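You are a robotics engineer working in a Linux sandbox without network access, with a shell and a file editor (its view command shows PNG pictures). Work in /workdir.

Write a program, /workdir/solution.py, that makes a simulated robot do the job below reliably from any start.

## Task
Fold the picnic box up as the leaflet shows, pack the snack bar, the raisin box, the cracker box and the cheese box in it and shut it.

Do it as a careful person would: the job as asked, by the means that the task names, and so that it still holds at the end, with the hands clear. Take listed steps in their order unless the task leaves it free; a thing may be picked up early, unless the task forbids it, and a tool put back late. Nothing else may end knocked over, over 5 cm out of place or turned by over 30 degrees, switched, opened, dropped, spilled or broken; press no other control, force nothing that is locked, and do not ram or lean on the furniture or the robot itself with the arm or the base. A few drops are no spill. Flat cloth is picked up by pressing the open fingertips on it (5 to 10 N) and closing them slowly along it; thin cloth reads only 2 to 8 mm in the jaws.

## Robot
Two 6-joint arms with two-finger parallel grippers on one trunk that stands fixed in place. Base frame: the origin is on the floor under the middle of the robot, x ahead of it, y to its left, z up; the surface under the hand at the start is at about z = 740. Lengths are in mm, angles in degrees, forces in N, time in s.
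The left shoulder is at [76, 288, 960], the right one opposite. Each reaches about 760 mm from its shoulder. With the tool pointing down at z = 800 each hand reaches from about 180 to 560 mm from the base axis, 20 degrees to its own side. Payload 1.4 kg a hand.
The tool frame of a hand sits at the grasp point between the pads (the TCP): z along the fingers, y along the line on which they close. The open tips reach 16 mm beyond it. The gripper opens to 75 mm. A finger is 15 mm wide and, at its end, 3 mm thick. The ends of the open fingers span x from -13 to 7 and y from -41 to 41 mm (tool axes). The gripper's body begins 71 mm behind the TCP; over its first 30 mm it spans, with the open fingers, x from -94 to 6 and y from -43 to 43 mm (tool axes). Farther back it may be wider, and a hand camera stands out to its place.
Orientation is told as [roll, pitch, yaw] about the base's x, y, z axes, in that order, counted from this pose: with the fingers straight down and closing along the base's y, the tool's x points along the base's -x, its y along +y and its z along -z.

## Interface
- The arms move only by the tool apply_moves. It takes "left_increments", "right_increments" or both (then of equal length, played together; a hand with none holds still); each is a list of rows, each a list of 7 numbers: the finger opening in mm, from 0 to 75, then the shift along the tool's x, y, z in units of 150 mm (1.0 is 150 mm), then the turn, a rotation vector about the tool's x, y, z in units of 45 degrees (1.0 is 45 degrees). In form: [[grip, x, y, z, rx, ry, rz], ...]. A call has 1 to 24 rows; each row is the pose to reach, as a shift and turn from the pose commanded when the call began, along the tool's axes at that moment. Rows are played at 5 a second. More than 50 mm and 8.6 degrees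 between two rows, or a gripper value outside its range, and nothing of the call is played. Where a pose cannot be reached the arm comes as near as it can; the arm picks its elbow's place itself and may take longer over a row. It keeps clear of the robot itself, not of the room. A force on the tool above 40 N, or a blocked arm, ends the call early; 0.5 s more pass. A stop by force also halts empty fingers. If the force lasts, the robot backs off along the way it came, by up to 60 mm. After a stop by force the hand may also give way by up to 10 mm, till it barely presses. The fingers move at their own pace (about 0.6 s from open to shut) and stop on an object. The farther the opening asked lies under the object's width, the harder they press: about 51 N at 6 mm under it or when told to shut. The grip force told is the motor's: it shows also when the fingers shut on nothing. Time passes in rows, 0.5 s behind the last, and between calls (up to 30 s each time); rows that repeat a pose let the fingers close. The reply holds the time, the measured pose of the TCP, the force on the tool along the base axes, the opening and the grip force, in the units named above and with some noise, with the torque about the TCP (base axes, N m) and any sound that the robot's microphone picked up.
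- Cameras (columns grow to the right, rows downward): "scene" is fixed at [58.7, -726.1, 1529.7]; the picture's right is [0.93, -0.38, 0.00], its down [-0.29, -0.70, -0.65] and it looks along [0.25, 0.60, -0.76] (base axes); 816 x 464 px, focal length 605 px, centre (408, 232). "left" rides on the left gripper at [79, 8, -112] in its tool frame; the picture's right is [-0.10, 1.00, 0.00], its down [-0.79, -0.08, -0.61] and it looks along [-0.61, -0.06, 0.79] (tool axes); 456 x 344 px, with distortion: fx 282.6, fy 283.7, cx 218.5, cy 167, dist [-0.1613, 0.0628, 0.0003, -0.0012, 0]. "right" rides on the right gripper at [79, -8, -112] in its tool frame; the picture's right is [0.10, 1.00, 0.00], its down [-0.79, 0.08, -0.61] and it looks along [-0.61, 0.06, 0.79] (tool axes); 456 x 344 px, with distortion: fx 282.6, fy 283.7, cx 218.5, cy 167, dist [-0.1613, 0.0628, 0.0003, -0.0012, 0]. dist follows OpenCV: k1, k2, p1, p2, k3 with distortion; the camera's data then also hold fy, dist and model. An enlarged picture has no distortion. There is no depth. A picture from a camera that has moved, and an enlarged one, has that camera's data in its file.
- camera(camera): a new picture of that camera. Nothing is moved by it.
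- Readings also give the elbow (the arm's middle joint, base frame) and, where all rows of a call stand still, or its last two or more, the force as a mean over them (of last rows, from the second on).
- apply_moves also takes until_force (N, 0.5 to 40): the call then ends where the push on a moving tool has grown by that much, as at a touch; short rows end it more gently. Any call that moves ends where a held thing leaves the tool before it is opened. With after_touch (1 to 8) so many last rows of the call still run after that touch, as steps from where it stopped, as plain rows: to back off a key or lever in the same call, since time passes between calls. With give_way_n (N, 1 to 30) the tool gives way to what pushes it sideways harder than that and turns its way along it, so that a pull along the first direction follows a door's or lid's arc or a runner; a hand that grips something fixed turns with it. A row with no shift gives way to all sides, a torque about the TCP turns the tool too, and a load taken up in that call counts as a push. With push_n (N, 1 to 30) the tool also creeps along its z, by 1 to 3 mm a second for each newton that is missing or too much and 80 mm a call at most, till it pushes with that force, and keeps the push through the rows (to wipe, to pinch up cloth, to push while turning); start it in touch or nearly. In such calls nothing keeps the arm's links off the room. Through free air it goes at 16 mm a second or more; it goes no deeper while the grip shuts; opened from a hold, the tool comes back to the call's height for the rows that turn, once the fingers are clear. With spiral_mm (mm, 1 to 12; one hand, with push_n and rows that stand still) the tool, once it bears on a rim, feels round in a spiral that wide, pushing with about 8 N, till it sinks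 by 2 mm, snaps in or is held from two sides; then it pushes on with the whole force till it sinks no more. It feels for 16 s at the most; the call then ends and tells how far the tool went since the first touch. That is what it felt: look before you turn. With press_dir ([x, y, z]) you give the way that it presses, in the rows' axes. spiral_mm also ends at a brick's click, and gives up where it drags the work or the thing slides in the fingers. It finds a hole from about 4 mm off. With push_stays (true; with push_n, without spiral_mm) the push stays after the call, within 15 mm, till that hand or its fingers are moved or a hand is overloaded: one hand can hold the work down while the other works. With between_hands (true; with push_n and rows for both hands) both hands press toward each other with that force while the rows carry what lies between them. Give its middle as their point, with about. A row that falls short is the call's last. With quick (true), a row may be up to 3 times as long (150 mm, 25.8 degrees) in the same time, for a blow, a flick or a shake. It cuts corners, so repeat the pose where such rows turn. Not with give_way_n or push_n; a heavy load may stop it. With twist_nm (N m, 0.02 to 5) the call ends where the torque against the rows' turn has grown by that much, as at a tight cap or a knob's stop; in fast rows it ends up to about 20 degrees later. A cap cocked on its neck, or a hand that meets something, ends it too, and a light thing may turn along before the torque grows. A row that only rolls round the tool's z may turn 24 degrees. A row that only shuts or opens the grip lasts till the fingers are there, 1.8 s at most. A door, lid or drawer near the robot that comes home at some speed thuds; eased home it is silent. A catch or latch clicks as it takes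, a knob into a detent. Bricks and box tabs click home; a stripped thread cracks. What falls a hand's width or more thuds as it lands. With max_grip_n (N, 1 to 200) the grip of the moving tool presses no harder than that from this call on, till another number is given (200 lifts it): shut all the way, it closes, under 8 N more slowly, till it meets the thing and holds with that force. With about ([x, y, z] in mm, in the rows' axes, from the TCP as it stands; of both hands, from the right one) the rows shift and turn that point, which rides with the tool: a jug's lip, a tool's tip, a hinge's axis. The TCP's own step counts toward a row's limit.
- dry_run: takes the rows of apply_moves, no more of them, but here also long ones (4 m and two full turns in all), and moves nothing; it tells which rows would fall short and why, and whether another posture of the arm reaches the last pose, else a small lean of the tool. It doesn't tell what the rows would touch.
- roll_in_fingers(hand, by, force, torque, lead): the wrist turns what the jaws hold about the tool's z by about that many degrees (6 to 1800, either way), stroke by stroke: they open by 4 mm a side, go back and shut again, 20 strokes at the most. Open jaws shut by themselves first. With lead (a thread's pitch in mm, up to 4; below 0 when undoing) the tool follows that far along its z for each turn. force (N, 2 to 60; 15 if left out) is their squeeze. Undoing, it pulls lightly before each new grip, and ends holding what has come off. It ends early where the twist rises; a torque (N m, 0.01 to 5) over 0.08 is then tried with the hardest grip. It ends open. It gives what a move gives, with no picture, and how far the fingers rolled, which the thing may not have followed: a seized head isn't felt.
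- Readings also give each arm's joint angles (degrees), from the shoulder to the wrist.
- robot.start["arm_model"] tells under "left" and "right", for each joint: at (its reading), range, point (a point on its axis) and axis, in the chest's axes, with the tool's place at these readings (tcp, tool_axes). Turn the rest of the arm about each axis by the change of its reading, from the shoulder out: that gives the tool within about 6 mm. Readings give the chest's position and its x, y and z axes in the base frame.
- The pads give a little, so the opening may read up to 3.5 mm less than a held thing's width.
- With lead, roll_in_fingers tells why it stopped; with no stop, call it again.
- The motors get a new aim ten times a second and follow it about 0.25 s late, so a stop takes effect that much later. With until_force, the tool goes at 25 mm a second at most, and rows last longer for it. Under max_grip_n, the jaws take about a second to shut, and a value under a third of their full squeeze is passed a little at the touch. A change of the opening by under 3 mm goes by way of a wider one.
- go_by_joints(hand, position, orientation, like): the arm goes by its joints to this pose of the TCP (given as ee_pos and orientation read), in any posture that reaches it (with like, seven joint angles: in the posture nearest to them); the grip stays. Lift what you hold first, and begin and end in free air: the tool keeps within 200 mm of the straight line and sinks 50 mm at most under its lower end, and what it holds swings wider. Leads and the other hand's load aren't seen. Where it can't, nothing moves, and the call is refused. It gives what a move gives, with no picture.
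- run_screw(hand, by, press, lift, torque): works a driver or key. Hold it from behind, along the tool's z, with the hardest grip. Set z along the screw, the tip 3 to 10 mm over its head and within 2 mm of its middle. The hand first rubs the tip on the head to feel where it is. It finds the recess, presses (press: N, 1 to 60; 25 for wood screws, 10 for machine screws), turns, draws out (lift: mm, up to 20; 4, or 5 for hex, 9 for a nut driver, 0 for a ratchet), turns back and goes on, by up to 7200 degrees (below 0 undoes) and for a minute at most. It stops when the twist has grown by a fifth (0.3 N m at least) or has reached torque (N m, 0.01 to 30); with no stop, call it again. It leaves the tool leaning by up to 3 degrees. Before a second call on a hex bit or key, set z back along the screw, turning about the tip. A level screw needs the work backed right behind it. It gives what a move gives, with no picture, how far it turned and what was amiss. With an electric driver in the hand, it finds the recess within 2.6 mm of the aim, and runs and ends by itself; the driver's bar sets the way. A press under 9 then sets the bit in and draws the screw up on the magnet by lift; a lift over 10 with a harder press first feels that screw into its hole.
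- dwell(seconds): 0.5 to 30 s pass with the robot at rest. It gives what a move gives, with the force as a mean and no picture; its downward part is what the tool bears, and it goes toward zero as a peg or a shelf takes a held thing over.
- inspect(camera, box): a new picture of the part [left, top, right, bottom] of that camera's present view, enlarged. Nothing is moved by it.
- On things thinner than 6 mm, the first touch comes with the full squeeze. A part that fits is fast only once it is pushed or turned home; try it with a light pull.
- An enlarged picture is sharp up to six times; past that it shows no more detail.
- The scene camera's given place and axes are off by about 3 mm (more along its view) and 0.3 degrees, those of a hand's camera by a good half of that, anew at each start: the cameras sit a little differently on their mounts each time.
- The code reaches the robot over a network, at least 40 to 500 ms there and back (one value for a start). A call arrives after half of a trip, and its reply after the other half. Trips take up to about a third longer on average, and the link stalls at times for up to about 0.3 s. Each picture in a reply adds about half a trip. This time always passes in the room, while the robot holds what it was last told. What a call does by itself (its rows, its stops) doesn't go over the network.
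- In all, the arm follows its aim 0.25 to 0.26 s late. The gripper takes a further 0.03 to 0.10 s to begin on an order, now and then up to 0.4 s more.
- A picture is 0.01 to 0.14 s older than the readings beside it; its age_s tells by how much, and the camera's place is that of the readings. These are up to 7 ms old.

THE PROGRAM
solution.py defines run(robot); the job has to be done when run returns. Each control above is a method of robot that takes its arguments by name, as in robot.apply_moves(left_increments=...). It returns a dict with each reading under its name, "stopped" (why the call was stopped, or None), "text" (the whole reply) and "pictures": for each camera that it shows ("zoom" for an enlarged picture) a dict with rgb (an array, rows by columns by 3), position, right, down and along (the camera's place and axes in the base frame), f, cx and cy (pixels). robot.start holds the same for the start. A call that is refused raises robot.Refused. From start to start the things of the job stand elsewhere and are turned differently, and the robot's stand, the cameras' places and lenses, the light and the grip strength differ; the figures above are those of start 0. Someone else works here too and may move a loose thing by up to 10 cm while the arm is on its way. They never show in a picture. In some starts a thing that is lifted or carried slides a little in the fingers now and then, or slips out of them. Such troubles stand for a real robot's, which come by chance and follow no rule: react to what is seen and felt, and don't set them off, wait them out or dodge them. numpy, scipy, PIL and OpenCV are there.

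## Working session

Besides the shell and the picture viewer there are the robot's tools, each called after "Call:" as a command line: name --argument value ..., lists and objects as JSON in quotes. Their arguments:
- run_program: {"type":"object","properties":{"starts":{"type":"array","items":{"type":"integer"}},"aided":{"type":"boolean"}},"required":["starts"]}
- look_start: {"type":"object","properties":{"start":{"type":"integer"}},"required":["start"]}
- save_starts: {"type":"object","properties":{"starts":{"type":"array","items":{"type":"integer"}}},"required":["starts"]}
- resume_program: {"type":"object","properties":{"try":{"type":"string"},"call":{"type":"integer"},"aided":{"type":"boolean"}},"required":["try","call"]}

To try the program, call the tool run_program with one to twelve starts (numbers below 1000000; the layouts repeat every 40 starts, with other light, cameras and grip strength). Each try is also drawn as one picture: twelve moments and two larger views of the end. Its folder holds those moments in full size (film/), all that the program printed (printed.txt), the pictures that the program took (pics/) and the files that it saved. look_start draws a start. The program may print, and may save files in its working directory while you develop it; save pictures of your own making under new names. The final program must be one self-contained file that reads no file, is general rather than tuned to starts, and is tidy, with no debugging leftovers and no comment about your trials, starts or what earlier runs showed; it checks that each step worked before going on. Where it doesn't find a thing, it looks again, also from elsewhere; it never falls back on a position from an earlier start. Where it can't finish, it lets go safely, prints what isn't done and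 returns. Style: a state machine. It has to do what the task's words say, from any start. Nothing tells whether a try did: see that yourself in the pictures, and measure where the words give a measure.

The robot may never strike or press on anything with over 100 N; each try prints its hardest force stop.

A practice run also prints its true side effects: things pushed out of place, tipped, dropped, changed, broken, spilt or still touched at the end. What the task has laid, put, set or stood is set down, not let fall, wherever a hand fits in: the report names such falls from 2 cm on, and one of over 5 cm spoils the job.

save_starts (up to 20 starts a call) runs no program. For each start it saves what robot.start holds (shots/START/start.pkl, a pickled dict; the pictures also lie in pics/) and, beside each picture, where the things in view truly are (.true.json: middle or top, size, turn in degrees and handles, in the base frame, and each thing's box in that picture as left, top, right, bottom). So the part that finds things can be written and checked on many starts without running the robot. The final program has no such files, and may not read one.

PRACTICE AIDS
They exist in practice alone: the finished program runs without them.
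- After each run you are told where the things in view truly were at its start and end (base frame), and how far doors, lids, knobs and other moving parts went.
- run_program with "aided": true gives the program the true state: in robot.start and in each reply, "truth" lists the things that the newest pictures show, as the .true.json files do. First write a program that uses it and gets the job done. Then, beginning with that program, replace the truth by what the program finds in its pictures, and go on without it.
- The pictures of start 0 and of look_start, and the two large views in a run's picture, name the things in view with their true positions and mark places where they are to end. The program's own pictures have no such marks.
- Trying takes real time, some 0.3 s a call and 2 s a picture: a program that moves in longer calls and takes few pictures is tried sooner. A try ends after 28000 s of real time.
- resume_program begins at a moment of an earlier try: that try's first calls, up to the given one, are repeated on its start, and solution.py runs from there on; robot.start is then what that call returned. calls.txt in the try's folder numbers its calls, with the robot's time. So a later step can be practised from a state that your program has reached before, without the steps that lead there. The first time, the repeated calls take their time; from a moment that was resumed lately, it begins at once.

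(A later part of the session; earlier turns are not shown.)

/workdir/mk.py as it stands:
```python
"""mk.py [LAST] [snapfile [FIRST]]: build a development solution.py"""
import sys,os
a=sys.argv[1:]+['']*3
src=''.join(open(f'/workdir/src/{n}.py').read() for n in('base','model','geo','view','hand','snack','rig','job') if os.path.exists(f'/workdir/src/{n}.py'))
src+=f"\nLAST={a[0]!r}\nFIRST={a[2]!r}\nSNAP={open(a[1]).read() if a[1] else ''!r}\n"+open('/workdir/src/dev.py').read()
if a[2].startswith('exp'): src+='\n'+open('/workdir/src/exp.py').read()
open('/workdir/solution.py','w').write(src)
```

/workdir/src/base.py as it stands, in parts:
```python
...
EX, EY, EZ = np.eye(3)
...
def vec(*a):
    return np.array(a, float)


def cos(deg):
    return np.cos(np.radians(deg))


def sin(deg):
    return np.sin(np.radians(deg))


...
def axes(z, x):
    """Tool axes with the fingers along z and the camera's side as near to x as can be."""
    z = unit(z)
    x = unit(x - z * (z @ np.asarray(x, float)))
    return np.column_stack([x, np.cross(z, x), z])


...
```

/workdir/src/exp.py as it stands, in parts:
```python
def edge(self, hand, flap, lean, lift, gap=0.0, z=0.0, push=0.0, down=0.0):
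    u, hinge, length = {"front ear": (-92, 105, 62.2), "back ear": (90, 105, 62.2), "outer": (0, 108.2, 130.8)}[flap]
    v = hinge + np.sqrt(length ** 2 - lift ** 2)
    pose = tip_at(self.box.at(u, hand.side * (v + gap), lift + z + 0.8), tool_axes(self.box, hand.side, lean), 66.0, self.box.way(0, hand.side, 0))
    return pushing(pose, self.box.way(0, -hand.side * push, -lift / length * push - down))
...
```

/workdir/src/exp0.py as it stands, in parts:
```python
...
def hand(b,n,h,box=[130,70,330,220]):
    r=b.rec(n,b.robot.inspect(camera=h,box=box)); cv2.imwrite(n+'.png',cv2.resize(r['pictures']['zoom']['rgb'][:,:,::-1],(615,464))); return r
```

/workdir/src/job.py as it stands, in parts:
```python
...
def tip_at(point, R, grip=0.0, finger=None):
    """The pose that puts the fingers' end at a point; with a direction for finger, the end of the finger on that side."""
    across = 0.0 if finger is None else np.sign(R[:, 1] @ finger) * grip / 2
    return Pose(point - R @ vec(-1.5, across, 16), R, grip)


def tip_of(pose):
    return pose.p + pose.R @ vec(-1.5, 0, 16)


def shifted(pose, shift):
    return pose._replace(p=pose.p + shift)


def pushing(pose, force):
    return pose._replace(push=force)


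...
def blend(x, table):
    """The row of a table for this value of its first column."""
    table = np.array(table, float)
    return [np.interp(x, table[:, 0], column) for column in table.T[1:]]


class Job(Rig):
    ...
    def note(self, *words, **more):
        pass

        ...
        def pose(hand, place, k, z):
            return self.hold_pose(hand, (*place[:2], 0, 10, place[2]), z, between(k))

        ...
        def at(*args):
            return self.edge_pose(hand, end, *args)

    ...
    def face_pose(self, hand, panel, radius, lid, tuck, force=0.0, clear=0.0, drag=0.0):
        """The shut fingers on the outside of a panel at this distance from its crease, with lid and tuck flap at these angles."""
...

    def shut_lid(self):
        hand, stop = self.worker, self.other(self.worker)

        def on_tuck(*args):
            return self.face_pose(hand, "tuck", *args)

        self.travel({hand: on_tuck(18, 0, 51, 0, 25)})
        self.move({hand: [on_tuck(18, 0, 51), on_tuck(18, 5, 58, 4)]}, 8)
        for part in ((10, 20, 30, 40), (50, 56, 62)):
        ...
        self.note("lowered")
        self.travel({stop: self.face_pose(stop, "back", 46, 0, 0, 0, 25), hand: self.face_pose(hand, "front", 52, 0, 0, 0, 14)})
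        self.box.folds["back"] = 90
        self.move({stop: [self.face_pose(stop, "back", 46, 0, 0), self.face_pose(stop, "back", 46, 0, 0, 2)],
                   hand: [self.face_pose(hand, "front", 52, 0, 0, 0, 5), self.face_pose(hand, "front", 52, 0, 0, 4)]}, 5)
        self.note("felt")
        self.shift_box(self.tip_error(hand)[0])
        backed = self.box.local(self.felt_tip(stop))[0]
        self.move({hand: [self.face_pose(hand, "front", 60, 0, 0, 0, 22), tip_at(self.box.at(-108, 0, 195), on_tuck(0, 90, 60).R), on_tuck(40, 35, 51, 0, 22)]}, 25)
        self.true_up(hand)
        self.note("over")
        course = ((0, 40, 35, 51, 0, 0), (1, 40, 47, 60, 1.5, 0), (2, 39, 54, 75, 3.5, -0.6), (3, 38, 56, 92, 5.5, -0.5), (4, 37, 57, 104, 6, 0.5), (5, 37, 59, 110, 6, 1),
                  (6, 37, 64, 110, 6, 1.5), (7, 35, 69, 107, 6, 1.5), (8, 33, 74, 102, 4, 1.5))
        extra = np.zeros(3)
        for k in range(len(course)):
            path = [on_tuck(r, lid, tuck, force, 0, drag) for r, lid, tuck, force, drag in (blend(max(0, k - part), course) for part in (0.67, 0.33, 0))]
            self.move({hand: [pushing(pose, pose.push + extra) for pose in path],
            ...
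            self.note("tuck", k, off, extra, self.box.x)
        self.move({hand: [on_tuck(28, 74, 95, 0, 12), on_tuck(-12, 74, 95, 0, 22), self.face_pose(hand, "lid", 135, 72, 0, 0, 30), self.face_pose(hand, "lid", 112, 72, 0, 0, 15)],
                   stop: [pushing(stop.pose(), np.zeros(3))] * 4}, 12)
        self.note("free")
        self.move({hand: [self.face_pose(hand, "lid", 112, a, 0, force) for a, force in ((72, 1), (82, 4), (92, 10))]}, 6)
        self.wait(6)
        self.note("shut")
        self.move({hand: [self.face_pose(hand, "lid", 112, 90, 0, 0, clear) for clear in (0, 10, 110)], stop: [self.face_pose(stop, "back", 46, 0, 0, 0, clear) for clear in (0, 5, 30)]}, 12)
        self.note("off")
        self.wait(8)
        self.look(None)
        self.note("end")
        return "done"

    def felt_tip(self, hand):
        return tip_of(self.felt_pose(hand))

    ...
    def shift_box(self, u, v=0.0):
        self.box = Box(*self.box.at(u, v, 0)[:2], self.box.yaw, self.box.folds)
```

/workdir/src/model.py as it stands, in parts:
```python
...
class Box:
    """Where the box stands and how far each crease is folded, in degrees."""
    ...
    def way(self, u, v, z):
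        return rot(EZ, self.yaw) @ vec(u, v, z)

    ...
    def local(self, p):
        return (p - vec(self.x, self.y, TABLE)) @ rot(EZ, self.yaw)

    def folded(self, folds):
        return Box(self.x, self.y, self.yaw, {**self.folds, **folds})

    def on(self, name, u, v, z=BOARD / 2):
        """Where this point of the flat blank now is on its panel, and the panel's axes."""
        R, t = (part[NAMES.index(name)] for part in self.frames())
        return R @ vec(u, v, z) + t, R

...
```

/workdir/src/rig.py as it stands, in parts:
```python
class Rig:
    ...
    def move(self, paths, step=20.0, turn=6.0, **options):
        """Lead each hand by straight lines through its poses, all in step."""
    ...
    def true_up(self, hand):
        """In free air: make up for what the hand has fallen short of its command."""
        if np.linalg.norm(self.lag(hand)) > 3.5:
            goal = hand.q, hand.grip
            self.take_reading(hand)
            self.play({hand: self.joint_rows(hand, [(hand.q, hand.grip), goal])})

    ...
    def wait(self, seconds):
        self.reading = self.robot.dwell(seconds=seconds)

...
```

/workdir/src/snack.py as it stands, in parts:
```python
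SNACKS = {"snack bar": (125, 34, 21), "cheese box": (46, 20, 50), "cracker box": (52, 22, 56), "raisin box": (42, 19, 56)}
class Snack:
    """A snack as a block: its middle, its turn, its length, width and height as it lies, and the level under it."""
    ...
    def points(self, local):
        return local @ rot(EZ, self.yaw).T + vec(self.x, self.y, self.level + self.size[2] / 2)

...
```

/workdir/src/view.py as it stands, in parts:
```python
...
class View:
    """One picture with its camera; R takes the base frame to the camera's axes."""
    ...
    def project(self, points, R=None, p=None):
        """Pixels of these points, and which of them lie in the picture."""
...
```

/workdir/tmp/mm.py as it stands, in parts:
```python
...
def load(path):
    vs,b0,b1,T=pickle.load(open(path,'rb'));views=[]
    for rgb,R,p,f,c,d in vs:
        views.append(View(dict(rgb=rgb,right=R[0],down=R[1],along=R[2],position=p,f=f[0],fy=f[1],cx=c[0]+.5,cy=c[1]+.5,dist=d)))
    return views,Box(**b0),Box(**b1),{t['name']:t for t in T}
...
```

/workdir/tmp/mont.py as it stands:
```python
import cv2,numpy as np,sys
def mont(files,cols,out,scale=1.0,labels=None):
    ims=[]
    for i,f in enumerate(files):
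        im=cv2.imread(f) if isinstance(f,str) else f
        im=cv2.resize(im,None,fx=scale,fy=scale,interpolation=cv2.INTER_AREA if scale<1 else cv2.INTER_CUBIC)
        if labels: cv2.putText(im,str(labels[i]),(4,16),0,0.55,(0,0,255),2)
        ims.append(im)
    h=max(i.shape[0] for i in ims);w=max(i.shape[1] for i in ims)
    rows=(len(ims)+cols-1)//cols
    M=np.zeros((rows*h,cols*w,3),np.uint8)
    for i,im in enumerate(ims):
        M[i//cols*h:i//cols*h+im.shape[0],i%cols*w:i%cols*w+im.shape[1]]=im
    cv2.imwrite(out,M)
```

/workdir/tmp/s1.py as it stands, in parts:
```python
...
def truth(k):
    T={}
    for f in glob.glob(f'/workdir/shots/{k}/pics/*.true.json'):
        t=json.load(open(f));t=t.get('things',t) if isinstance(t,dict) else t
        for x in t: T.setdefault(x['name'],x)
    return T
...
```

```bash
cd /workdir; python3 - <<'E'
s=open('src/job.py').read()
a=s.index('        self.move({hand: [self.face_pose(hand, "front", 60'); b=s.index('        self.note("off")')
s=s[:a]+'''        above = self.corner_pose(hand, 35, 51, 40, clear=22)
        self.move({hand: [self.face_pose(hand, "front", 60, 0, 0, 0, 22), tip_at(self.box.at(-108, 0, 195), on_tuck(0, 90, 60).R), above]}, 25)
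        self.true_up(hand)
        self.note("over")
        course = ((0, 35, 51, 40, 0, 0), (1, 47, 60, 40, 1.5, 0), (2, 54, 75, 38, 3.5, -0.6), (3, 56, 92, 37, 5, 0), (4, 58, 104, 38, 5, 1.5),
                  (5, 60, 110, 39, 5, 2), (6, 65, 110, 39, 5, 2.5), (7, 71, 104, 38, 4, 2.5))
        extra = np.zeros(3)
        for k in range(len(course)):
            path = [self.corner_pose(hand, *blend(max(0, k - part), course)) for part in (0.67, 0.33, 0)]
            self.move({hand: [pushing(pose, pose.push + extra) for pose in path],
                       stop: [pushing(stop.pose(), self.box.way(-max(1.5, pose.push @ self.box.way(1, 0, 0)), 0, 0)) for pose in path]}, 10)
            self.shift_box(self.box.local(self.felt_tip(stop))[0] - backed)
            off = self.box.local(self.felt_tip(hand)) - self.box.local(tip_of(self.corner_pose(hand, *course[k][1:])))
            extra = np.clip(extra - self.box.way(*(off * vec(0.3, 0.1, 0.3))), -4, 4)
            self.note("tuck", k, off, extra, self.box.x)
        self.move({hand: [self.press_pose(hand, *row) for row in ((72, 40, 54, 3), (76, 15, 60, 4), (82, 3, 60, 5))], stop: [pushing(stop.pose(), np.zeros(3))] * 3}, 12)
        self.note("free")
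        self.move({hand: [self.press_pose(hand, 92, -3, 60, 12)]}, 6)
        self.wait(6)
        self.note("shut")
        last = self.press_pose(hand, 90, -3, 60, 0)
        self.move({hand: [last, shifted(last, 10 * EZ), shifted(last, 110 * EZ)], stop: [self.face_pose(stop, "back", 46, 0, 0, 0, clear) for clear in (0, 5, 30)]}, 12)
'''+s[b:]
s=s.replace('''    def shut_lid(self):''','''    def corner_axes(self, hand, lid, slope):
        """Tool axes for open fingers whose line falls by this slope from the lid toward its tuck flap, and the way they point."""
        inward, outward = self.box.way(sin(lid + slope - 90), 0, -cos(lid + slope - 90)), self.box.way(0, hand.side, 0)
        return axes(cos(26) * inward - sin(26) * outward, outward), inward

    def corner_pose(self, hand, lid, tuck, radius, force=0.0, drag=0.0, clear=0.0):
        """One finger on the tuck flap at this distance from its crease, the other over the lid."""
        point, face = self.box.folded({"lid": lid, "tuck": tuck}).on("tuck", 259 + radius, 0, 0)
        R, inward = self.corner_axes(hand, lid, 53)
        return pushing(tip_at(point - (2.4 + clear) * inward, R, 46, self.box.way(-1, 0, 0)), force * face[:, 2] + drag * face[:, 0])

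    def press_pose(self, hand, lid, slope, grip, force):
        """One finger on the lid, the other beyond its edge."""
        point, face = self.box.folded({"lid": lid}).on("lid", 224, 0, 0)
        R, inward = self.corner_axes(hand, lid, slope)
        return pushing(tip_at(point - 2.4 * inward, R, grip, self.box.way(1, 0, 0)), force * face[:, 2])

    def shut_lid(self):''')
open('src/job.py','w').write(s)
E
python3 mk.py done runs/057_start36/snap_shut_lid_276.txt; N=1 python3 tmp/fake.py "[36]" clear_table | tail -15
```

```text
       felt [ -3. 161.  64. 500.] 0.0
       over [  8.  32.  92. 500.] 0.0
       tuck [172.  33.  65. 500.] 0.0 l:back-6 l:lid-6
       tuck [146.  37.  65. 500.] 0.0 l:back-6 l:lid-6 r:lid-3 r:tuck-3
       tuck [118.  74.  65. 500.] 0.0 l:back-6 l:lid-6 r:tuck-6
       tuck [108.  83.  64. 500.] 0.0 l:back-3 l:back-6 l:lid-3 l:lid-6 r:tuck-6 r:tuck-9
       tuck [102.  88.  64. 500.] 0.0 l:back-6 l:lid-6 r:tuck-9
       tuck [102.  84.  64. 500.] 0.0 l:back-6 l:lid-3 l:lid-6 r:tuck-9
       tuck [ 85.  89.  64. 500.] 0.0 l:back-6 l:lid-6 r:tuck-12 r:tuck-9
       tuck [ 62. 100.  64. 500.] 0.0 l:back-6 l:lid-3 r:tuck-12
       free [ 69.  53.  65. 500.] 0.0 l:back-3 r:lid-12 r:lid-3 r:tuck-12 r:tuck-9
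       shut [ 90.  57. 126. 500.] 0.0 r:lid-12 r:tuck-12
       off [ 92.  62.  66. 500.] 0.0 r:lid-12 r:lid-6 r:tuck-12 r:tuck-3 r:tuck-9
       end [999. 999. 999. 999.] 0
  shut_lid       t  57 cpu  2 stand/arm/table/leaf [999 999 999 999] lim [95 62 27 23 40 40] miss 0 
```

Call:
resume_program --try "057_start36" --call 276 --aided true

```text
start 36: the program ran to its end; ended at 619 s after 23 calls; force stops 0; side effects: none; picture: runs/064_start36/film.png
truly, at the start (base frame, mm): picnic box middle [418.0, 38.0, 741.0], turned -93.0 degrees; snack bar middle [623.0, 368.0, 750.0], turned 67.0 degrees; picnic box inside top [422.0, 38.0, 743.0], turned -93.0 degrees; raisin box middle [390.0, 379.0, 768.0], turned -180.0 degrees; cracker box middle [508.0, -349.0, 768.0], turned -51.0 degrees; cheese box middle [389.0, -328.0, 765.0], turned 152.0 degrees; picnic box left outer wall middle [425.0, 178.0, 741.0], turned to 0.0 degrees (shut 90.0, open 0.0); picnic box left wall top middle [427.0, 212.0, 741.0], turned to 0.0 degrees (shut 90.0, open 0.0); picnic box left front ear middle [328.0, 177.0, 741.0], turned to -0.0 degrees (shut 90.0, open 0.0); picnic box left inner wall middle [429.0, 247.0, 741.0], turned to 0.0 degrees (shut 90.0, open 0.0); picnic box left back ear middle [522.0, 168.0, 741.0], turned to 0.0 degrees (shut 90.0, open 0.0); picnic box front wall middle [321.0, 43.0, 741.0], turned to 0.0 degrees (shut 90.0, open 0.0); picnic box right front ear middle [315.0, -92.0, 741.0], turned to -0.0 degrees (shut 90.0, open 0.0); picnic box back wall middle [516.0, 33.0, 741.0], turned to -0.0 degrees (shut 90.0, open 0.0); picnic box right outer wall middle [411.0, -102.0, 741.0], turned to 0.0 degrees (shut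 90.0, open 0.0); picnic box right wall top middle [409.0, -137.0, 741.0], turned to 0.0 degrees (shut 90.0, open 0.0)
truly, at the end (base frame, mm): picnic box middle [413.0, -5.0, 741.0], turned -88.0 degrees; raisin box middle [436.0, 49.0, 771.0], turned 180.0 degrees; cracker box middle [440.0, -6.0, 771.0], turned 0.0 degrees; picnic box back wall middle [479.0, -3.0, 773.0], turned to 91.2 degrees (shut 90.0, open 0.0); picnic box lid middle [414.0, -5.0, 802.0], turned to 90.8 degrees (shut 90.0, open 0.0); picnic box left lid wing middle [410.0, 92.0, 779.0], turned to 90.6 degrees (shut 90.0, open 0.0); picnic box right lid wing middle [416.0, -102.0, 779.0], turned to 90.8 degrees (shut 90.0, open 0.0); picnic box left inner wall middle [411.0, 96.0, 773.0], turned to 87.4 degrees (shut 90.0, open 0.0); picnic box left wall top middle [411.0, 100.0, 804.0], turned to 92.0 degrees (shut 90.0, open 0.0); picnic box right wall top middle [416.0, -110.0, 804.0], turned to 92.6 degrees (shut 90.0, open 0.0); picnic box left outer wall middle [411.0, 103.0, 773.0], turned to 89.6 degrees (shut 90.0, open 0.0); picnic box right outer wall middle [416.0, -114.0, 773.0], turned to 89.6 degrees (shut 90.0, open 0.0); picnic box front wall middle [344.0, -7.0, 773.0], turned to 85.1 degrees (shut 90.0, open 0.0); picnic box tuck flap middle [349.0, -7.0, 772.0], turned to 88.6 degrees (shut 90.0, open 0.0); picnic box left front ear middle [371.0, 99.0, 774.0], turned to 89.5 degrees (shut 90.0, open 0.0); leaflet middle [892.0, -1.0, 873.0], turned -76.0 degrees
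truly, parts that move: picnic box left outer wall turns from 90 (shut) to 0 (open) degrees: 0 at the start, 0 to 89.6 on the way, 89.6 at the end; picnic box left wall top turns from 90 (shut) to 0 (open) degrees: 0 at the start, 0 to 92.7 on the way, 92 at the end; picnic box left front ear turns from 90 (shut) to 0 (open) degrees: -0 at the start, -0 to 89.6 on the way, 89.5 at the end; picnic box left inner wall turns from 90 (shut) to 0 (open) degrees: 0 at the start, 0 to 87.4 on the way, 87.4 at the end; picnic box left back ear turns from 90 (shut) to 0 (open) degrees: 0 at the start, 0 to 0 on the way, 0 at the end; picnic box front wall turns from 90 (shut) to 0 (open) degrees: 0 at the start, 0 to 86.5 on the way, 85.1 at the end; picnic box right front ear turns from 90 (shut) to 0 (open) degrees: -0 at the start, -0 to -0 on the way, -0 at the end; picnic box back wall turns from 90 (shut) to 0 (open) degrees: -0 at the start, -0 to 91.2 on the way, 91.2 at the end
== shut_lid 276 t 562.0
279 lowering 40 tip [-23, 4, 170] d [-2, -1, -3] a 0 F [2, 0, 3] H 0 | 410 -2 -1 tu52 li38 RW91 LW91 RT93 fr86 LT92 ba91 RO90 LI87
280 lowering 62 tip [-59, 4, 127] d [0, 0, -1] a 0 F [3, 1, 0] H 0 | 410 -2 -1 tu51 li62 fr86 RW91 LW91 RT93 LT92 LFE90 RO90 ba91
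282 lowered tip [-10, 4, 204] d [-1, 0, 1] a 0 F [-2, -1, -2] H 0 | 410 -2 -1 tu51 li34 RW91 LW91 RT93 LT92 fr86 ba91 RO90 LI87
284 felt tip [-71, 4, 54] d [2, -1, 1] a 0 F [-3, -1, 0] H 0 | 414 -5 1 ba91 fr86 li34 LW91 tu51 LI87 LFE90 LT92 LO90 RT93
285 over tip [-24, 0, 198] d [0, 0, 0] a 0 F [-4, -3, -2] H 0 | 413 -5 1 ba91 tu51 li33 LW91 LI87 LT92 LO90 RW91 RT93 RO90
286 tuck 0 [0.4, -0.6, 0.6] [-0.1, 0.1, -0.2] 410.5 tip [-24, -1, 177] d [-1, -1, 1] a 0 F [0, 0, 1] H 0 | 412 -5 1 tu51 ba91 li34 LW91 LI87 LT92 LO90 RW91 RT93 RO90
287 tuck 1 [-2.7, -1.9, -2.5] [0.7, 0.2, 0.6] 410.5 tip [-47, -2, 146] d [-3, -2, -3] a 1 F [2, 1, 1] H 0 | 412 -5 1 tu56 ba91 li49 LW91 LI87 LT92 RW91 LO90 fr86 RT93
288 tuck 2 [-0.4, -2.8, -2.3] [0.8, 0.5, 1.3] 410.3 tip [-48, -3, 125] d [-1, -3, -2] a 0 F [0, 1, 2] H 0 | 413 -5 1 tu75 ba91 li55 fr86 RW91 LW91 LI87 LT92 LO90 RT93
289 tuck 3 [0.4, -2.5, -0.4] [0.7, 0.8, 1.4] 409.5 tip [-40, -2, 116] d [-1, -2, 0] a 0 F [-3, -1, 4] H 0 | 413 -5 1 tu90 ba91 li57 fr86 RW91 LW91 LI87 LT92 RT93 LO90
290 tuck 4 [-1.8, -1.3, -0.7] [1.2, 0.9, 1.6] 409.7 tip [-38, -1, 107] d [-2, -1, -1] a 0 F [-3, -1, 3] H 0 | 413 -5 1 tu99 ba91 li60 fr86 RW91 LW91 LI87 RT93 LT92 LO90
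291 tuck 5 [0.4, -0.9, 0.1] [1.1, 1.0, 1.6] 409.4 tip [-33, -1, 102] d [0, -1, 0] a 0 F [-4, -1, 4] H 0 | 413 -5 1 tu108 ba91 li62 fr86 RW91 LW91 RT93 LI87 LT92 LO90
292 tuck 6 [1.1, -0.5, 0.2] [0.8, 1.0, 1.5] 410.0 tip [-35, -1, 94] d [2, -1, 0] a 0 F [-2, 0, 2] H 0 | 414 -5 1 tu110 ba91 li67 fr86 RW91 RT93 LW91 LI87 LT92 LO90
293 tuck 7 [0.2, 0.0, 1.1] [0.7, 1.0, 1.2] 411.2 tip [-43, 0, 85] d [1, 0, 1] a 0 F [-3, 0, 4] H -1 | 414 -5 1 tu104 ba91 li72 fr86 RW91 RT93 LW91 LI87 LT92 LO90
294 free tip [-55, 0, 82] d [2, 0, -2] a 1 F [1, 1, 2] H 0 | 413 -5 2 ba91 tu95 li82 fr85 RW91 RT93 LW91 LI87 LT92 LO90
296 shut tip [-57, -4, 65] d [1, -4, -1] a 1 F [-1, -2, 17] H 0 | 413 -5 2 ba91 tu89 fr85 li91 RW91 RT93 LW91 LI87 RO90 LT92
297 off tip [-57, 0, 177] d [1, 0, -3] a 0 F [0, 0, -1] H 1 | 413 -5 2 ba91 li91 LW91 RW91 LI87 LT92 RT93 LO90 RO90 fr85
299 end tip [-57, 0, 178] d [1, 0, -2] a 0 F [0, 0, -1] H -1 | 413 -5 2 ba91 li91 LW91 RW91 LI87 LT92 RT93 LO90 RO90 fr85
== done 299 t 618.6
```

View /workdir/runs/064_start36/film.png

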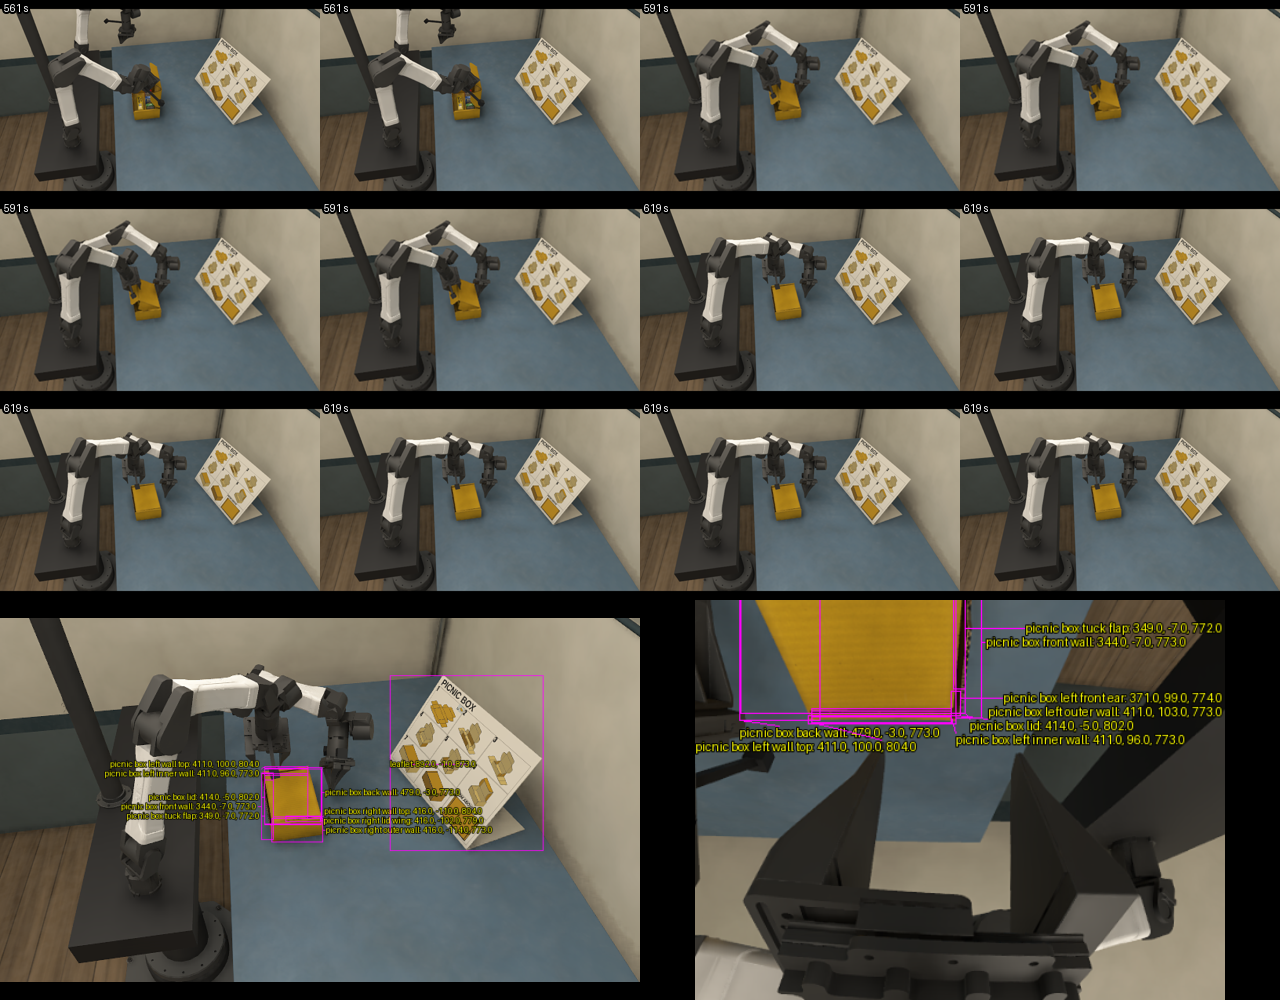

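```bash
cd /workdir; cp -r src tmp/src_064; cat tmp/s1.py tmp/vis.py tmp/mm.py; ls shots/3 shots/3/*; cat shots/3/pics/*scene.true.json | head -c 1500
```

```text
import json,glob,numpy as np
def truth(k):
    T={}
    for f in glob.glob(f'/workdir/shots/{k}/pics/*.true.json'):
        t=json.load(open(f));t=t.get('things',t) if isinstance(t,dict) else t
        for x in t: T.setdefault(x['name'],x)
    return T
if __name__=='__main__':
  print({k:v for k,v in truth(0).items() if k in('snack bar','cheese box')})
  for k in range(40):
    T=truth(k);b=T['picnic box'];s='%2d B %3d %4d %3d'%(k,*b['centre'][:2],b['yaw']+90)
    for n in('snack bar','raisin box','cracker box','cheese box'):
        t=T.get(n);s+=' | %3d %4d %4d r%3d'%(*t['centre'][:2],t['yaw'],np.hypot(t['centre'][0]-76,abs(t['centre'][1])-288)) if t else ' |        -         '
    print(s)
import sys,json,pickle,glob,time
exec(''.join(open(f'/workdir/src/{n}.py').read() for n in('base','geo','model','view')))
TN={'front wall':'front','back wall':'back','lid':'lid','tuck flap':'tuck'}
for s_ in HANDS:
    TN.update({s_+' outer wall':s_+' outer',s_+' wall top':s_+' top',s_+' inner wall':s_+' inner',s_+' front ear':s_+' front ear',s_+' back ear':s_+' back ear',s_+' lid wing':s_+' wing',s_+' wing':s_+' wing'})
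def truebox(truth):
    T={t['name']:t for t in truth}
    b=T['picnic box']; B=Box(b['centre'][0],b['centre'][1],b['yaw']+90)
    for n,t in T.items():
        if 'now' in t and n[11:] in TN: B.folds[TN[n[11:]]]=t['now']
    A=[vec(0,0,1.5)];P=[b['centre']]; Rs,ts=Box(0,0,0,B.folds).frames()
    for n,t in T.items():
        if 'now' in t and n[11:] in TN and ('outer' in n or 'top' in n or n[11:] in('front wall','back wall')):
            k=TN[n[11:]]; A.append(Rs[NAMES.index(k)]@PANELS[k][1]+ts[NAMES.index(k)]-vec(0,0,TABLE));P.append(t['pivot'])
    A=np.array(A)[:,:2];P=np.array(P)[:,:2]
    if len(A)>3:
        a=A-A.mean(0);p=P-P.mean(0);yaw=np.arctan2((a[:,0]*p[:,1]-a[:,1]*p[:,0]).sum(),(a*p).sum())
        if abs(np.degrees(yaw)-B.yaw)<1.5:
            B.yaw=np.degrees(yaw);B.x,B.y=P.mean(0)-rot(EZ,B.yaw)[:2,:2]@A.mean(0)
    return B
def shot(s):
    S=pickle.load(open(f'/workdir/shots/{s}/start.pkl','rb'));T=json.load(open(f'/workdir/shots/{s}/pics/000_scene.true.json'))
    return S,(T if isinstance(T,list) else T.get('things',T))
def pnp(v,B,spread=None):
    spread=np.array([20,20,20,5,5,5.]) if spread is None else spread
    x=np.zeros(6);fr=B.frames()
    cam=lambda x:(v.R@expm(np.radians(x[3:])).T,v.p+x[:3])
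    for reach in(30,20,12,6,3,2):
        E=find_edges(v,B,reach,*cam(x))
        if len(E[0])<20: return None
        x,sd=settle(lambda x:edge_errors(v,E,fr,*cam(x)),x,spread,3,max(1.5,reach/2))
    return x,sd,E,edge_errors(v,E,fr,*cam(x)),cam(x)
def draw(v,B,R=None,p=None,E=None,k=1):
    im=cv2.resize(v.rgb[:,:,::-1],None,fx=k,fy=k,interpolation=cv2.INTER_CUBIC).copy();Rs,ts=B.frames()
    for i,n in enumerate(NAMES):
        o=PANELS[n][3];P=np.vstack([np.linspace(a,b,8) for a,b in zip(o,np.roll(o,-1,0))]);px,ok=v.project(np.c_[P,np.full(len(P),3.)]@Rs[i].T+ts[i],R,p)
        q=np.round(((px+.5)*k-.5)*16).astype(np.int32)
        for j in range(len(q)-1):
            if ok[j] and ok[j+1]: cv2.line(im,tuple(map(int,q[j])),tuple(map(int,q[j+1])),(0,0,255),1,cv2.LINE_AA,4)
    if E is not None:
        for q in E[2]: cv2.circle(im,tuple(map(int,np.round((q+.5)*k-.5))),1,(0,255,0),-1)
    return im
"""offline re-measure: load(path) -> views, box before, box after, truth"""
import sys,os,pickle,json,time,glob
sys.path.insert(0,'/workdir/tmp')
from mont import mont
exec(''.join(open(f'/workdir/src/{n}.py').read() for n in('base','model','geo','view','hand','snack','rig','job') if os.path.exists(f'/workdir/src/{n}.py')))
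exec(open('/workdir/src/dev.py').read().split('class Dev')[0])
def load(path):
    vs,b0,b1,T=pickle.load(open(path,'rb'));views=[]
    for rgb,R,p,f,c,d in vs:
        views.append(View(dict(rgb=rgb,right=R[0],down=R[1],along=R[2],position=p,f=f[0],fy=f[1],cx=c[0]+.5,cy=c[1]+.5,dist=d)))
    return views,Box(**b0),Box(**b1),{t['name']:t for t in T}
def show(b): return (round(float(b.x),1),round(float(b.y),1),round(float(b.yaw),1),{short(k):round(float(v)) for k,v in b.folds.items()})
shots/3/start.pkl

shots/3:
pics
start.pkl

shots/3/pics:
000_left.json
000_left.png
000_left.true.json
000_right.json
000_right.png
000_right.true.json
000_scene.json
000_scene.png
000_scene.true.json
{"time_s": 0.0, "things": [{"name": "picnic box", "centre": [419.0, -28.0, 741.0], "size": [216.0, 133.0, 3.0], "yaw": -73.0, "tilt": 0, "foot_top_z": [740.0, 743.0], "box": [315, 267, 425, 350]}, {"name": "snack bar", "centre": [501.0, 261.0, 750.0], "size": [125.0, 34.0, 21.0], "yaw": 12.0, "tilt": 0, "foot_top_z": [740.0, 761.0], "box": [348, 210, 396, 227]}, {"name": "picnic box inside", "top": [423.0, -27.0, 743.0], "size": [172.0, 106.0], "yaw": -73.0}, {"name": "raisin box", "centre": [751.0, 246.0, 768.0], "size": [42.0, 19.0, 56.0], "yaw": -17.0, "tilt": 0, "foot_top_z": [740.0, 796.0], "box": [459, 189, 477, 211]}, {"name": "cracker box", "centre": [728.0, -106.0, 768.0], "size": [52.0, 22.0, 56.0], "yaw": 53.0, "tilt": 0, "foot_top_z": [740.0, 796.0], "box": [513, 271, 529, 307]}, {"name": "cheese box", "centre": [333.0, -249.0, 765.0], "size": [46.0, 20.0, 50.0], "yaw": -10.0, "tilt": 0, "foot_top_z": [740.0, 790.0], "box": [338, 372, 366, 400]}, {"name": "picnic box right front ear", "centre": [367.0, -185.0, 741.0], "handles": [[378.0, -208.0, 741.0]], "moves": "turns", "axis":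 [-0.96, -0.3, 0.0], "pivot": [356.0, -157.0, 741.0], "now": -0.0, "shut_open": [90.0, 0.0], "box": [340, 349, 383, 380]}, {"name": "picnic box front wall", "centre": [326.0, -57.0, 741.0], "moves": "turns", "axis": [-0.3, 0.96, 0.0], "pivot": [356.0, -48.0, 741.0], "now": 0.0, "shut_open": [90.0, 0.0], "box": [289, 290, 368, 364]}, {"name": "picnic box right outer wall", "centre": [461.0,
```

```bash
cd /workdir; cat tmp/mont.py; cat > tmp/sv0.py <<'E'
import json,glob,cv2,numpy as np
rows=[]
for n in('snack bar','raisin box','cracker box','cheese box'):
    for cams in(('scene',),('left','right')):
        row=[]
        for k in range(40):
            for c in cams:
                T=json.load(open(f'shots/{k}/pics/000_{c}.true.json'))['things']
                for t in T:
                    if t['name']==n and 'box' in t and len(row)<12:
                        im=cv2.imread(f'shots/{k}/pics/000_{c}.png');b=t['box'];cx,cy=(b[0]+b[2])//2,(b[1]+b[3])//2;h=max(b[2]-b[0],b[3]-b[1])*3//4+4
                        im=cv2.copyMakeBorder(im,200,200,200,200,0)
                        row.append(cv2.resize(im[cy+200-h:cy+200+h,cx+200-h:cx+200+h],(120,120),interpolation=cv2.INTER_CUBIC))
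        row+=[np.zeros((120,120,3),np.uint8)]*(12-len(row));rows.append(np.hstack(row))
cv2.imwrite('tmp/m1.png',np.vstack(rows))
E
python3 tmp/sv0.py; python3 tmp/s1.py; ls runs/057_start36/pics | tail -30
```

```text
import cv2,numpy as np,sys
def mont(files,cols,out,scale=1.0,labels=None):
    ims=[]
    for i,f in enumerate(files):
        im=cv2.imread(f) if isinstance(f,str) else f
        im=cv2.resize(im,None,fx=scale,fy=scale,interpolation=cv2.INTER_AREA if scale<1 else cv2.INTER_CUBIC)
        if labels: cv2.putText(im,str(labels[i]),(4,16),0,0.55,(0,0,255),2)
        ims.append(im)
    h=max(i.shape[0] for i in ims);w=max(i.shape[1] for i in ims)
    rows=(len(ims)+cols-1)//cols
    M=np.zeros((rows*h,cols*w,3),np.uint8)
    for i,im in enumerate(ims):
        M[i//cols*h:i//cols*h+im.shape[0],i%cols*w:i%cols*w+im.shape[1]]=im
    cv2.imwrite(out,M)
{'snack bar': {'name': 'snack bar', 'centre': [372.0, 305.0, 750.0], 'size': [125.0, 34.0, 21.0], 'yaw': 10.0, 'tilt': 0, 'foot_top_z': [740.0, 761.0], 'box': [349, 74, 375, 98]}, 'cheese box': {'name': 'cheese box', 'centre': [322.0, -456.0, 765.0], 'size': [46.0, 20.0, 50.0], 'yaw': -31.0, 'tilt': 0, 'foot_top_z': [740.0, 790.0], 'box': [493, 389, 531, 421]}}
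 0 B 345  -52   2 | 372  305   10 r296 |        -          | 448 -316 -113 r373 | 322 -456  -31 r297
 1 B 413  -72   8 | 599  194   44 r531 | 457  222  170 r386 | 688 -383  108 r619 | 700 -243  167 r625
 2 B 272  -73  16 | 488  252  180 r413 | 289  212  -23 r226 | 453 -418   97 r398 | 639 -221  -39 r566
 3 B 419  -28  17 | 501  261   12 r425 | 751  246  -17 r676 | 728 -106   53 r676 | 333 -249  -10 r259
 4 B 355 -108  20 | 362  203 -167 r298 | 524  173  163 r462 | 618 -226  -87 r545 | 447 -384 -121 r383
 5 B 338  -83  27 | 324  325  -10 r250 | 404  186   83 r343 | 325 -341 -151 r254 | 317 -470 -150 r302
 6 B 429   63  18 | 321  367  157 r257 | 437  416  -89 r383 | 524 -232 -134 r451 | 655 -210   -5 r584
 7 B 310  -39  11 | 277  290    3 r201 | 478  276  121 r402 | 398 -431    3 r352 | 507 -228   76 r435
 8 B 326   52  18 | 343  343 -170 r272 | 466  348 -145 r394 | 376 -285  130 r300 | 499 -131   22 r451
 9 B 432   76  31 | 391  463   96 r360 | 485  342   97 r412 | 403 -179   88 r344 | 549 -210    8 r479
10 B 413  -29 -17 | 564  259 -160 r488 | 319  204   21 r257 | 587 -311   84 r511 | 390 -388  -84 r329
11 B 291   38   2 | 433  392   48 r371 | 462  288 -169 r386 | 368 -317    1 r293 | 343 -256  -12 r268
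12 B 373  -22 -16 | 693  282  -16 r617 | 569  170 -129 r506 | 538 -414  100 r478 | 645 -305    3 r569
13 B 344 -124   4 | 286  209  153 r224 | 391  167  163 r337 | 241 -365   62 r182 | 530 -332  125 r456
14 B 439  131  35 | 356  459  -15 r328 | 415  383  -30 r352 | 458 -306  121 r382 | 543 -258 -148 r467
15 B 344  -35  -4 | 590  255  -34 r515 | 476  378  111 r410 | 516 -281  100 r440 | 235 -326  -81 r163
16 B 441  -29   7 | 507  279  -23 r431 | 566  200  122 r497 | 572 -292  125 r496 | 366 -306  180 r290
17 B 337  -74 -25 | 432  254   62 r357 | 571  125   44 r521 | 531 -368  110 r461 | 363 -401  133 r308
18 B 419    0  -8 | 451  364   50 r382 | 295  215  164 r230 | 252 -293  170 r176 | 387 -369   30 r321
19 B 330   83 -16 | 499  468   54 r459 | 481  379   10 r415 | 356 -305  102 r280 | 565 -156  -35 r506
20 B 372   29  34 | 376  362  175 r308 | 611  321 -100 r536 | 683 -227   97 r610 | 455 -287  101 r379
21 B 375  -57 -32 | 645  131 -170 r590 | 543  209  -71 r473 | 612 -368  -52 r541 | 360 -406  -38 r307
22 B 413  -10 -17 | 443  324 -100 r368 | 647  134  139 r591 | 333 -280 -127 r257 | 537 -388  136 r471
23 B 321   19 -18 | 284  383 -166 r228 | 452  279   51 r376 | 322 -337    3 r250 | 443 -441   22 r397
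24 B 321  -41  31 | 264  257  170 r190 | 429  298  105 r353 | 257 -362  143 r195 | 496 -501  -34 r470
25 B 367   30  -8 | 384  349    1 r313 | 548  254  111 r473 | 243 -382  159 r191 | 389 -461  -19 r357
26 B 326  108  -2 | 514  352  173 r442 | 408  457  -98 r372 | 267 -279 -177 r191 | 535 -160  -53 r476
27 B 424  -61  23 | 317  360  -92 r251 | 466  232   65 r394 | 531 -395 -134 r467 | 412 -416   27 r359
28 B 284   28   9 | 340  422   97 r296 | 392  254 -118 r317 | 584 -253  -51 r509 | 354 -269   30 r278
29 B 275   53 -14 | 372  479   60 r352 | 311  329 -156 r238 | 511 -209  -56 r442 | 288 -255   24 r214
30 B 419   38  12 | 365  425  -62 r319 | 563  380  -36 r495 | 310 -245 -152 r237 | 563 -293 -154 r487
31 B 312   33   2 | 491  394 -162 r428 | 462  240  -52 r388 | 328 -249   50 r255 | 565 -181  -69 r500
32 B 318  -54  29 | 429  341   66 r356 | 370  209   65 r304 | 532 -294 -139 r456 | 246 -424 -120 r217
33 B 277   91  -9 | 380  436   98 r338 | 525  247  -61 r450 | 376 -276 -152 r300 | 400 -187  -19 r339
34 B 420  -60   7 | 272  187 -160 r220 | 432  249  -71 r358 | 593 -248  -94 r518 | 605 -324  102 r530
35 B 447  -13   3 | 546  377 -125 r478 | 613  230  114 r540 | 600 -228  151 r527 | 449 -341  128 r376
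36 B 418   38  -3 | 623  368   67 r552 | 390  379 -180 r326 | 508 -349  -51 r436 | 389 -328  152 r315
37 B 343  103 -32 | 516  378  159 r449 | 414  454    0 r376 | 650 -132  114 r594 | 517 -216   84 r446
38 B 323  104  16 | 231  449   83 r223 | 438  345   67 r366 | 450 -213 -121 r381 | 412 -284  162 r336
39 B 393  -34  19 | 569  373  -99 r500 | 457  318   39 r382 | 630 -170  139 r566 | 332 -270  -66 r256
209_right.json
209_right.png
237_left.json
237_left.png
259_scene.json
259_scene.png
341_scene.json
341_scene.png
```

View /workdir/tmp/m1.png

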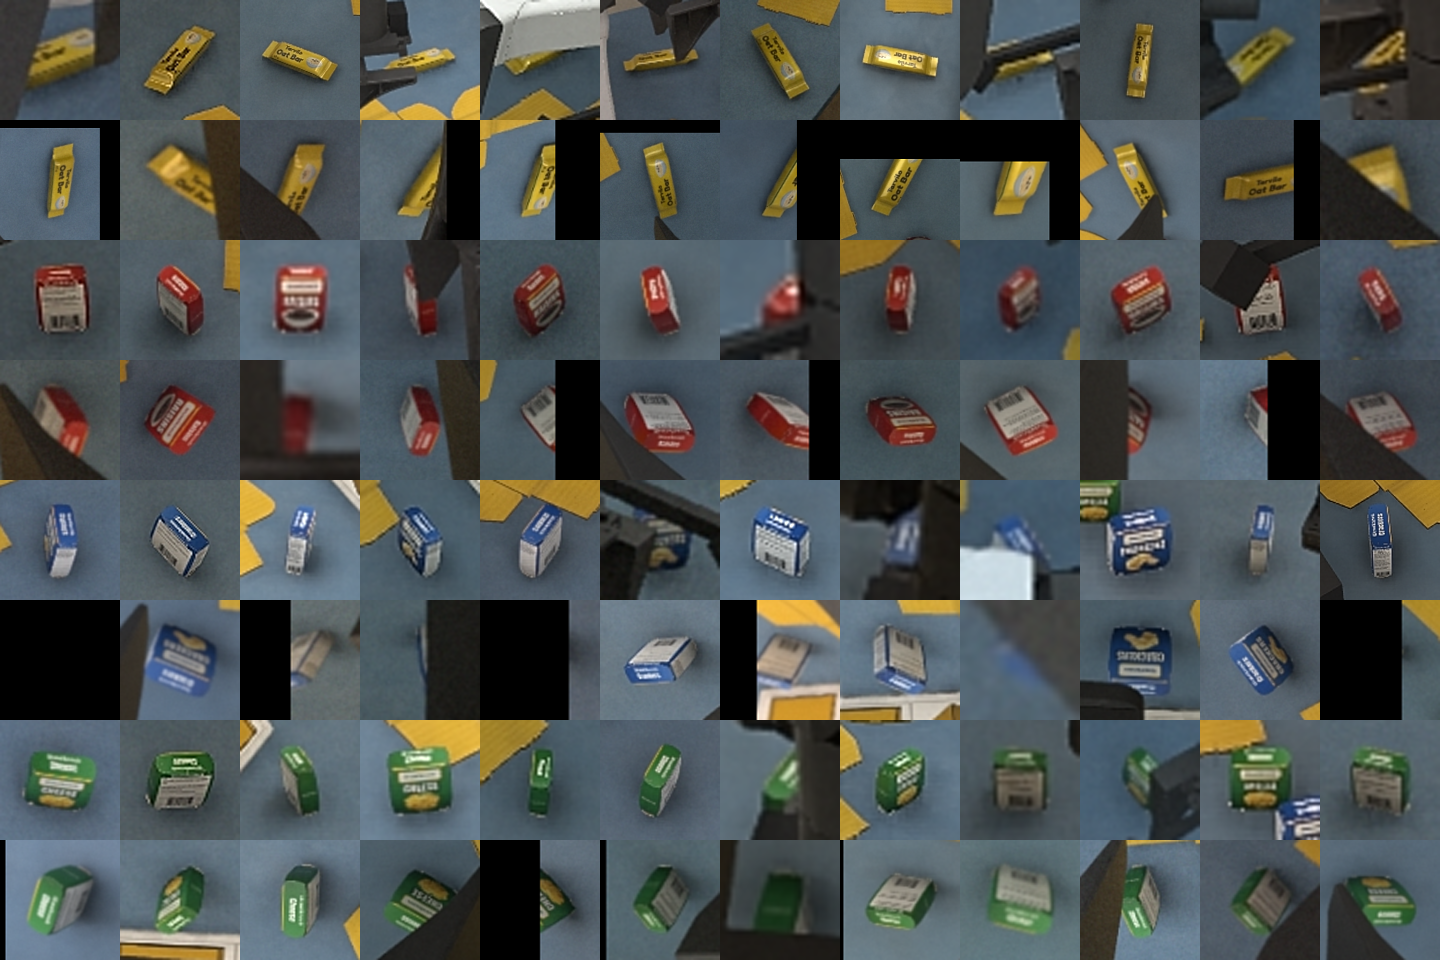

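```bash
cd /workdir; python3 -c "
import sys;sys.path.insert(0,'tmp')
from mont import mont
mont([f'shots/{k}/pics/000_scene.png' for k in (0,2,3,12,20,24)],2,'tmp/m2.png',0.85,[0,2,3,12,20,24])"
```

```text
(no output)
```

View /workdir/tmp/m2.png

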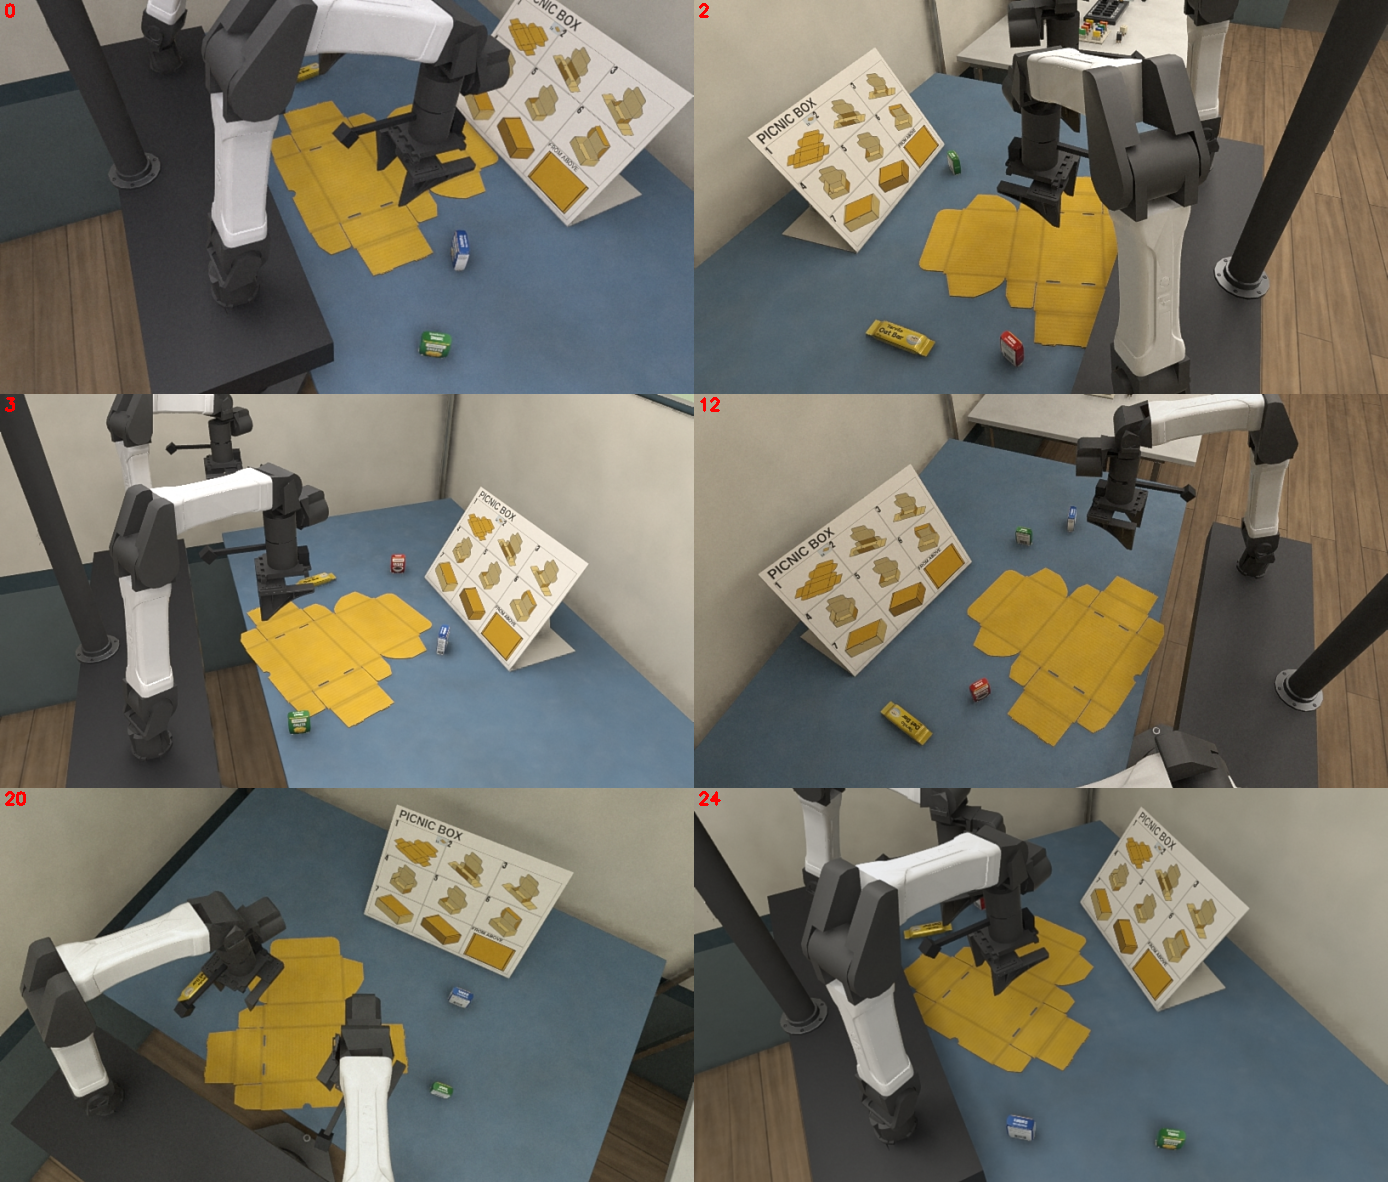

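```bash
cd /workdir; cat > tmp/sv1.py <<'E'
exec(open('/workdir/tmp/mm.py').read())
from s1 import truth
H={n:np.zeros((200,200)) for n in list(SNACKS)+['ring','card']}
for k in range(40):
    S=pickle.load(open(f'/workdir/shots/{k}/start.pkl','rb'));T=truth(k);v=View(S['pictures']['scene'])
    def add(n,m):
        m=m&(v.light>25);H[n]+=np.histogram2d(v.green[m],v.warm[m],200,[[-2.5,1.5],[-2,3]])[0]/max(m.sum(),200)
    for n in SNACKS:
        if n in T:
            s=Snack(n,*T[n]['centre'][:2],T[n]['yaw']);c=np.array([(a,b,d) for a in(-1,1) for b in(-1,1) for d in(-1,1)])
            ms=[]
            for g in(-5,10,25):
                px=v.project(s.points(c*(s.size/2+g)))[0];m=np.zeros(v.card.shape,np.uint8);cv2.fillConvexPoly(m,cv2.convexHull(np.round(px).astype(np.int32)),1);ms.append(m>0)
            add(n,ms[0]);add('ring',ms[2]&~ms[1])
    b=T['picnic box'];B=Box(*b['centre'][:2],b['yaw']+90);px=v.project(np.array([B.at(u,w,3) for u,w in((-110,-90),(280,-90),(280,90),(-110,90))]))[0]
    m=np.zeros(v.card.shape,np.uint8);cv2.fillConvexPoly(m,np.round(px).astype(np.int32),1);add('card',m>0)
ims=[]
for n,h in H.items():
    im=cv2.applyColorMap(np.clip(np.log1p(h*300)*50,0,255).astype(np.uint8),cv2.COLORMAP_INFERNO);im=cv2.resize(im,(400,400),interpolation=0)
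    for w in np.arange(-2,3,.5): cv2.line(im,(int((w+2)*80),0),(int((w+2)*80),400),(200,200,200) if w==0 else (70,70,70))
    for g in np.arange(-2.5,1.5,.5): cv2.line(im,(0,int((g+2.5)*100)),(400,int((g+2.5)*100)),(200,200,200) if g==0 else (70,70,70))
    ims.append(im)
mont(ims,3,'tmp/m1.png',1,list(H))
E
python3 tmp/sv1.py
```

```text
(no output)
```

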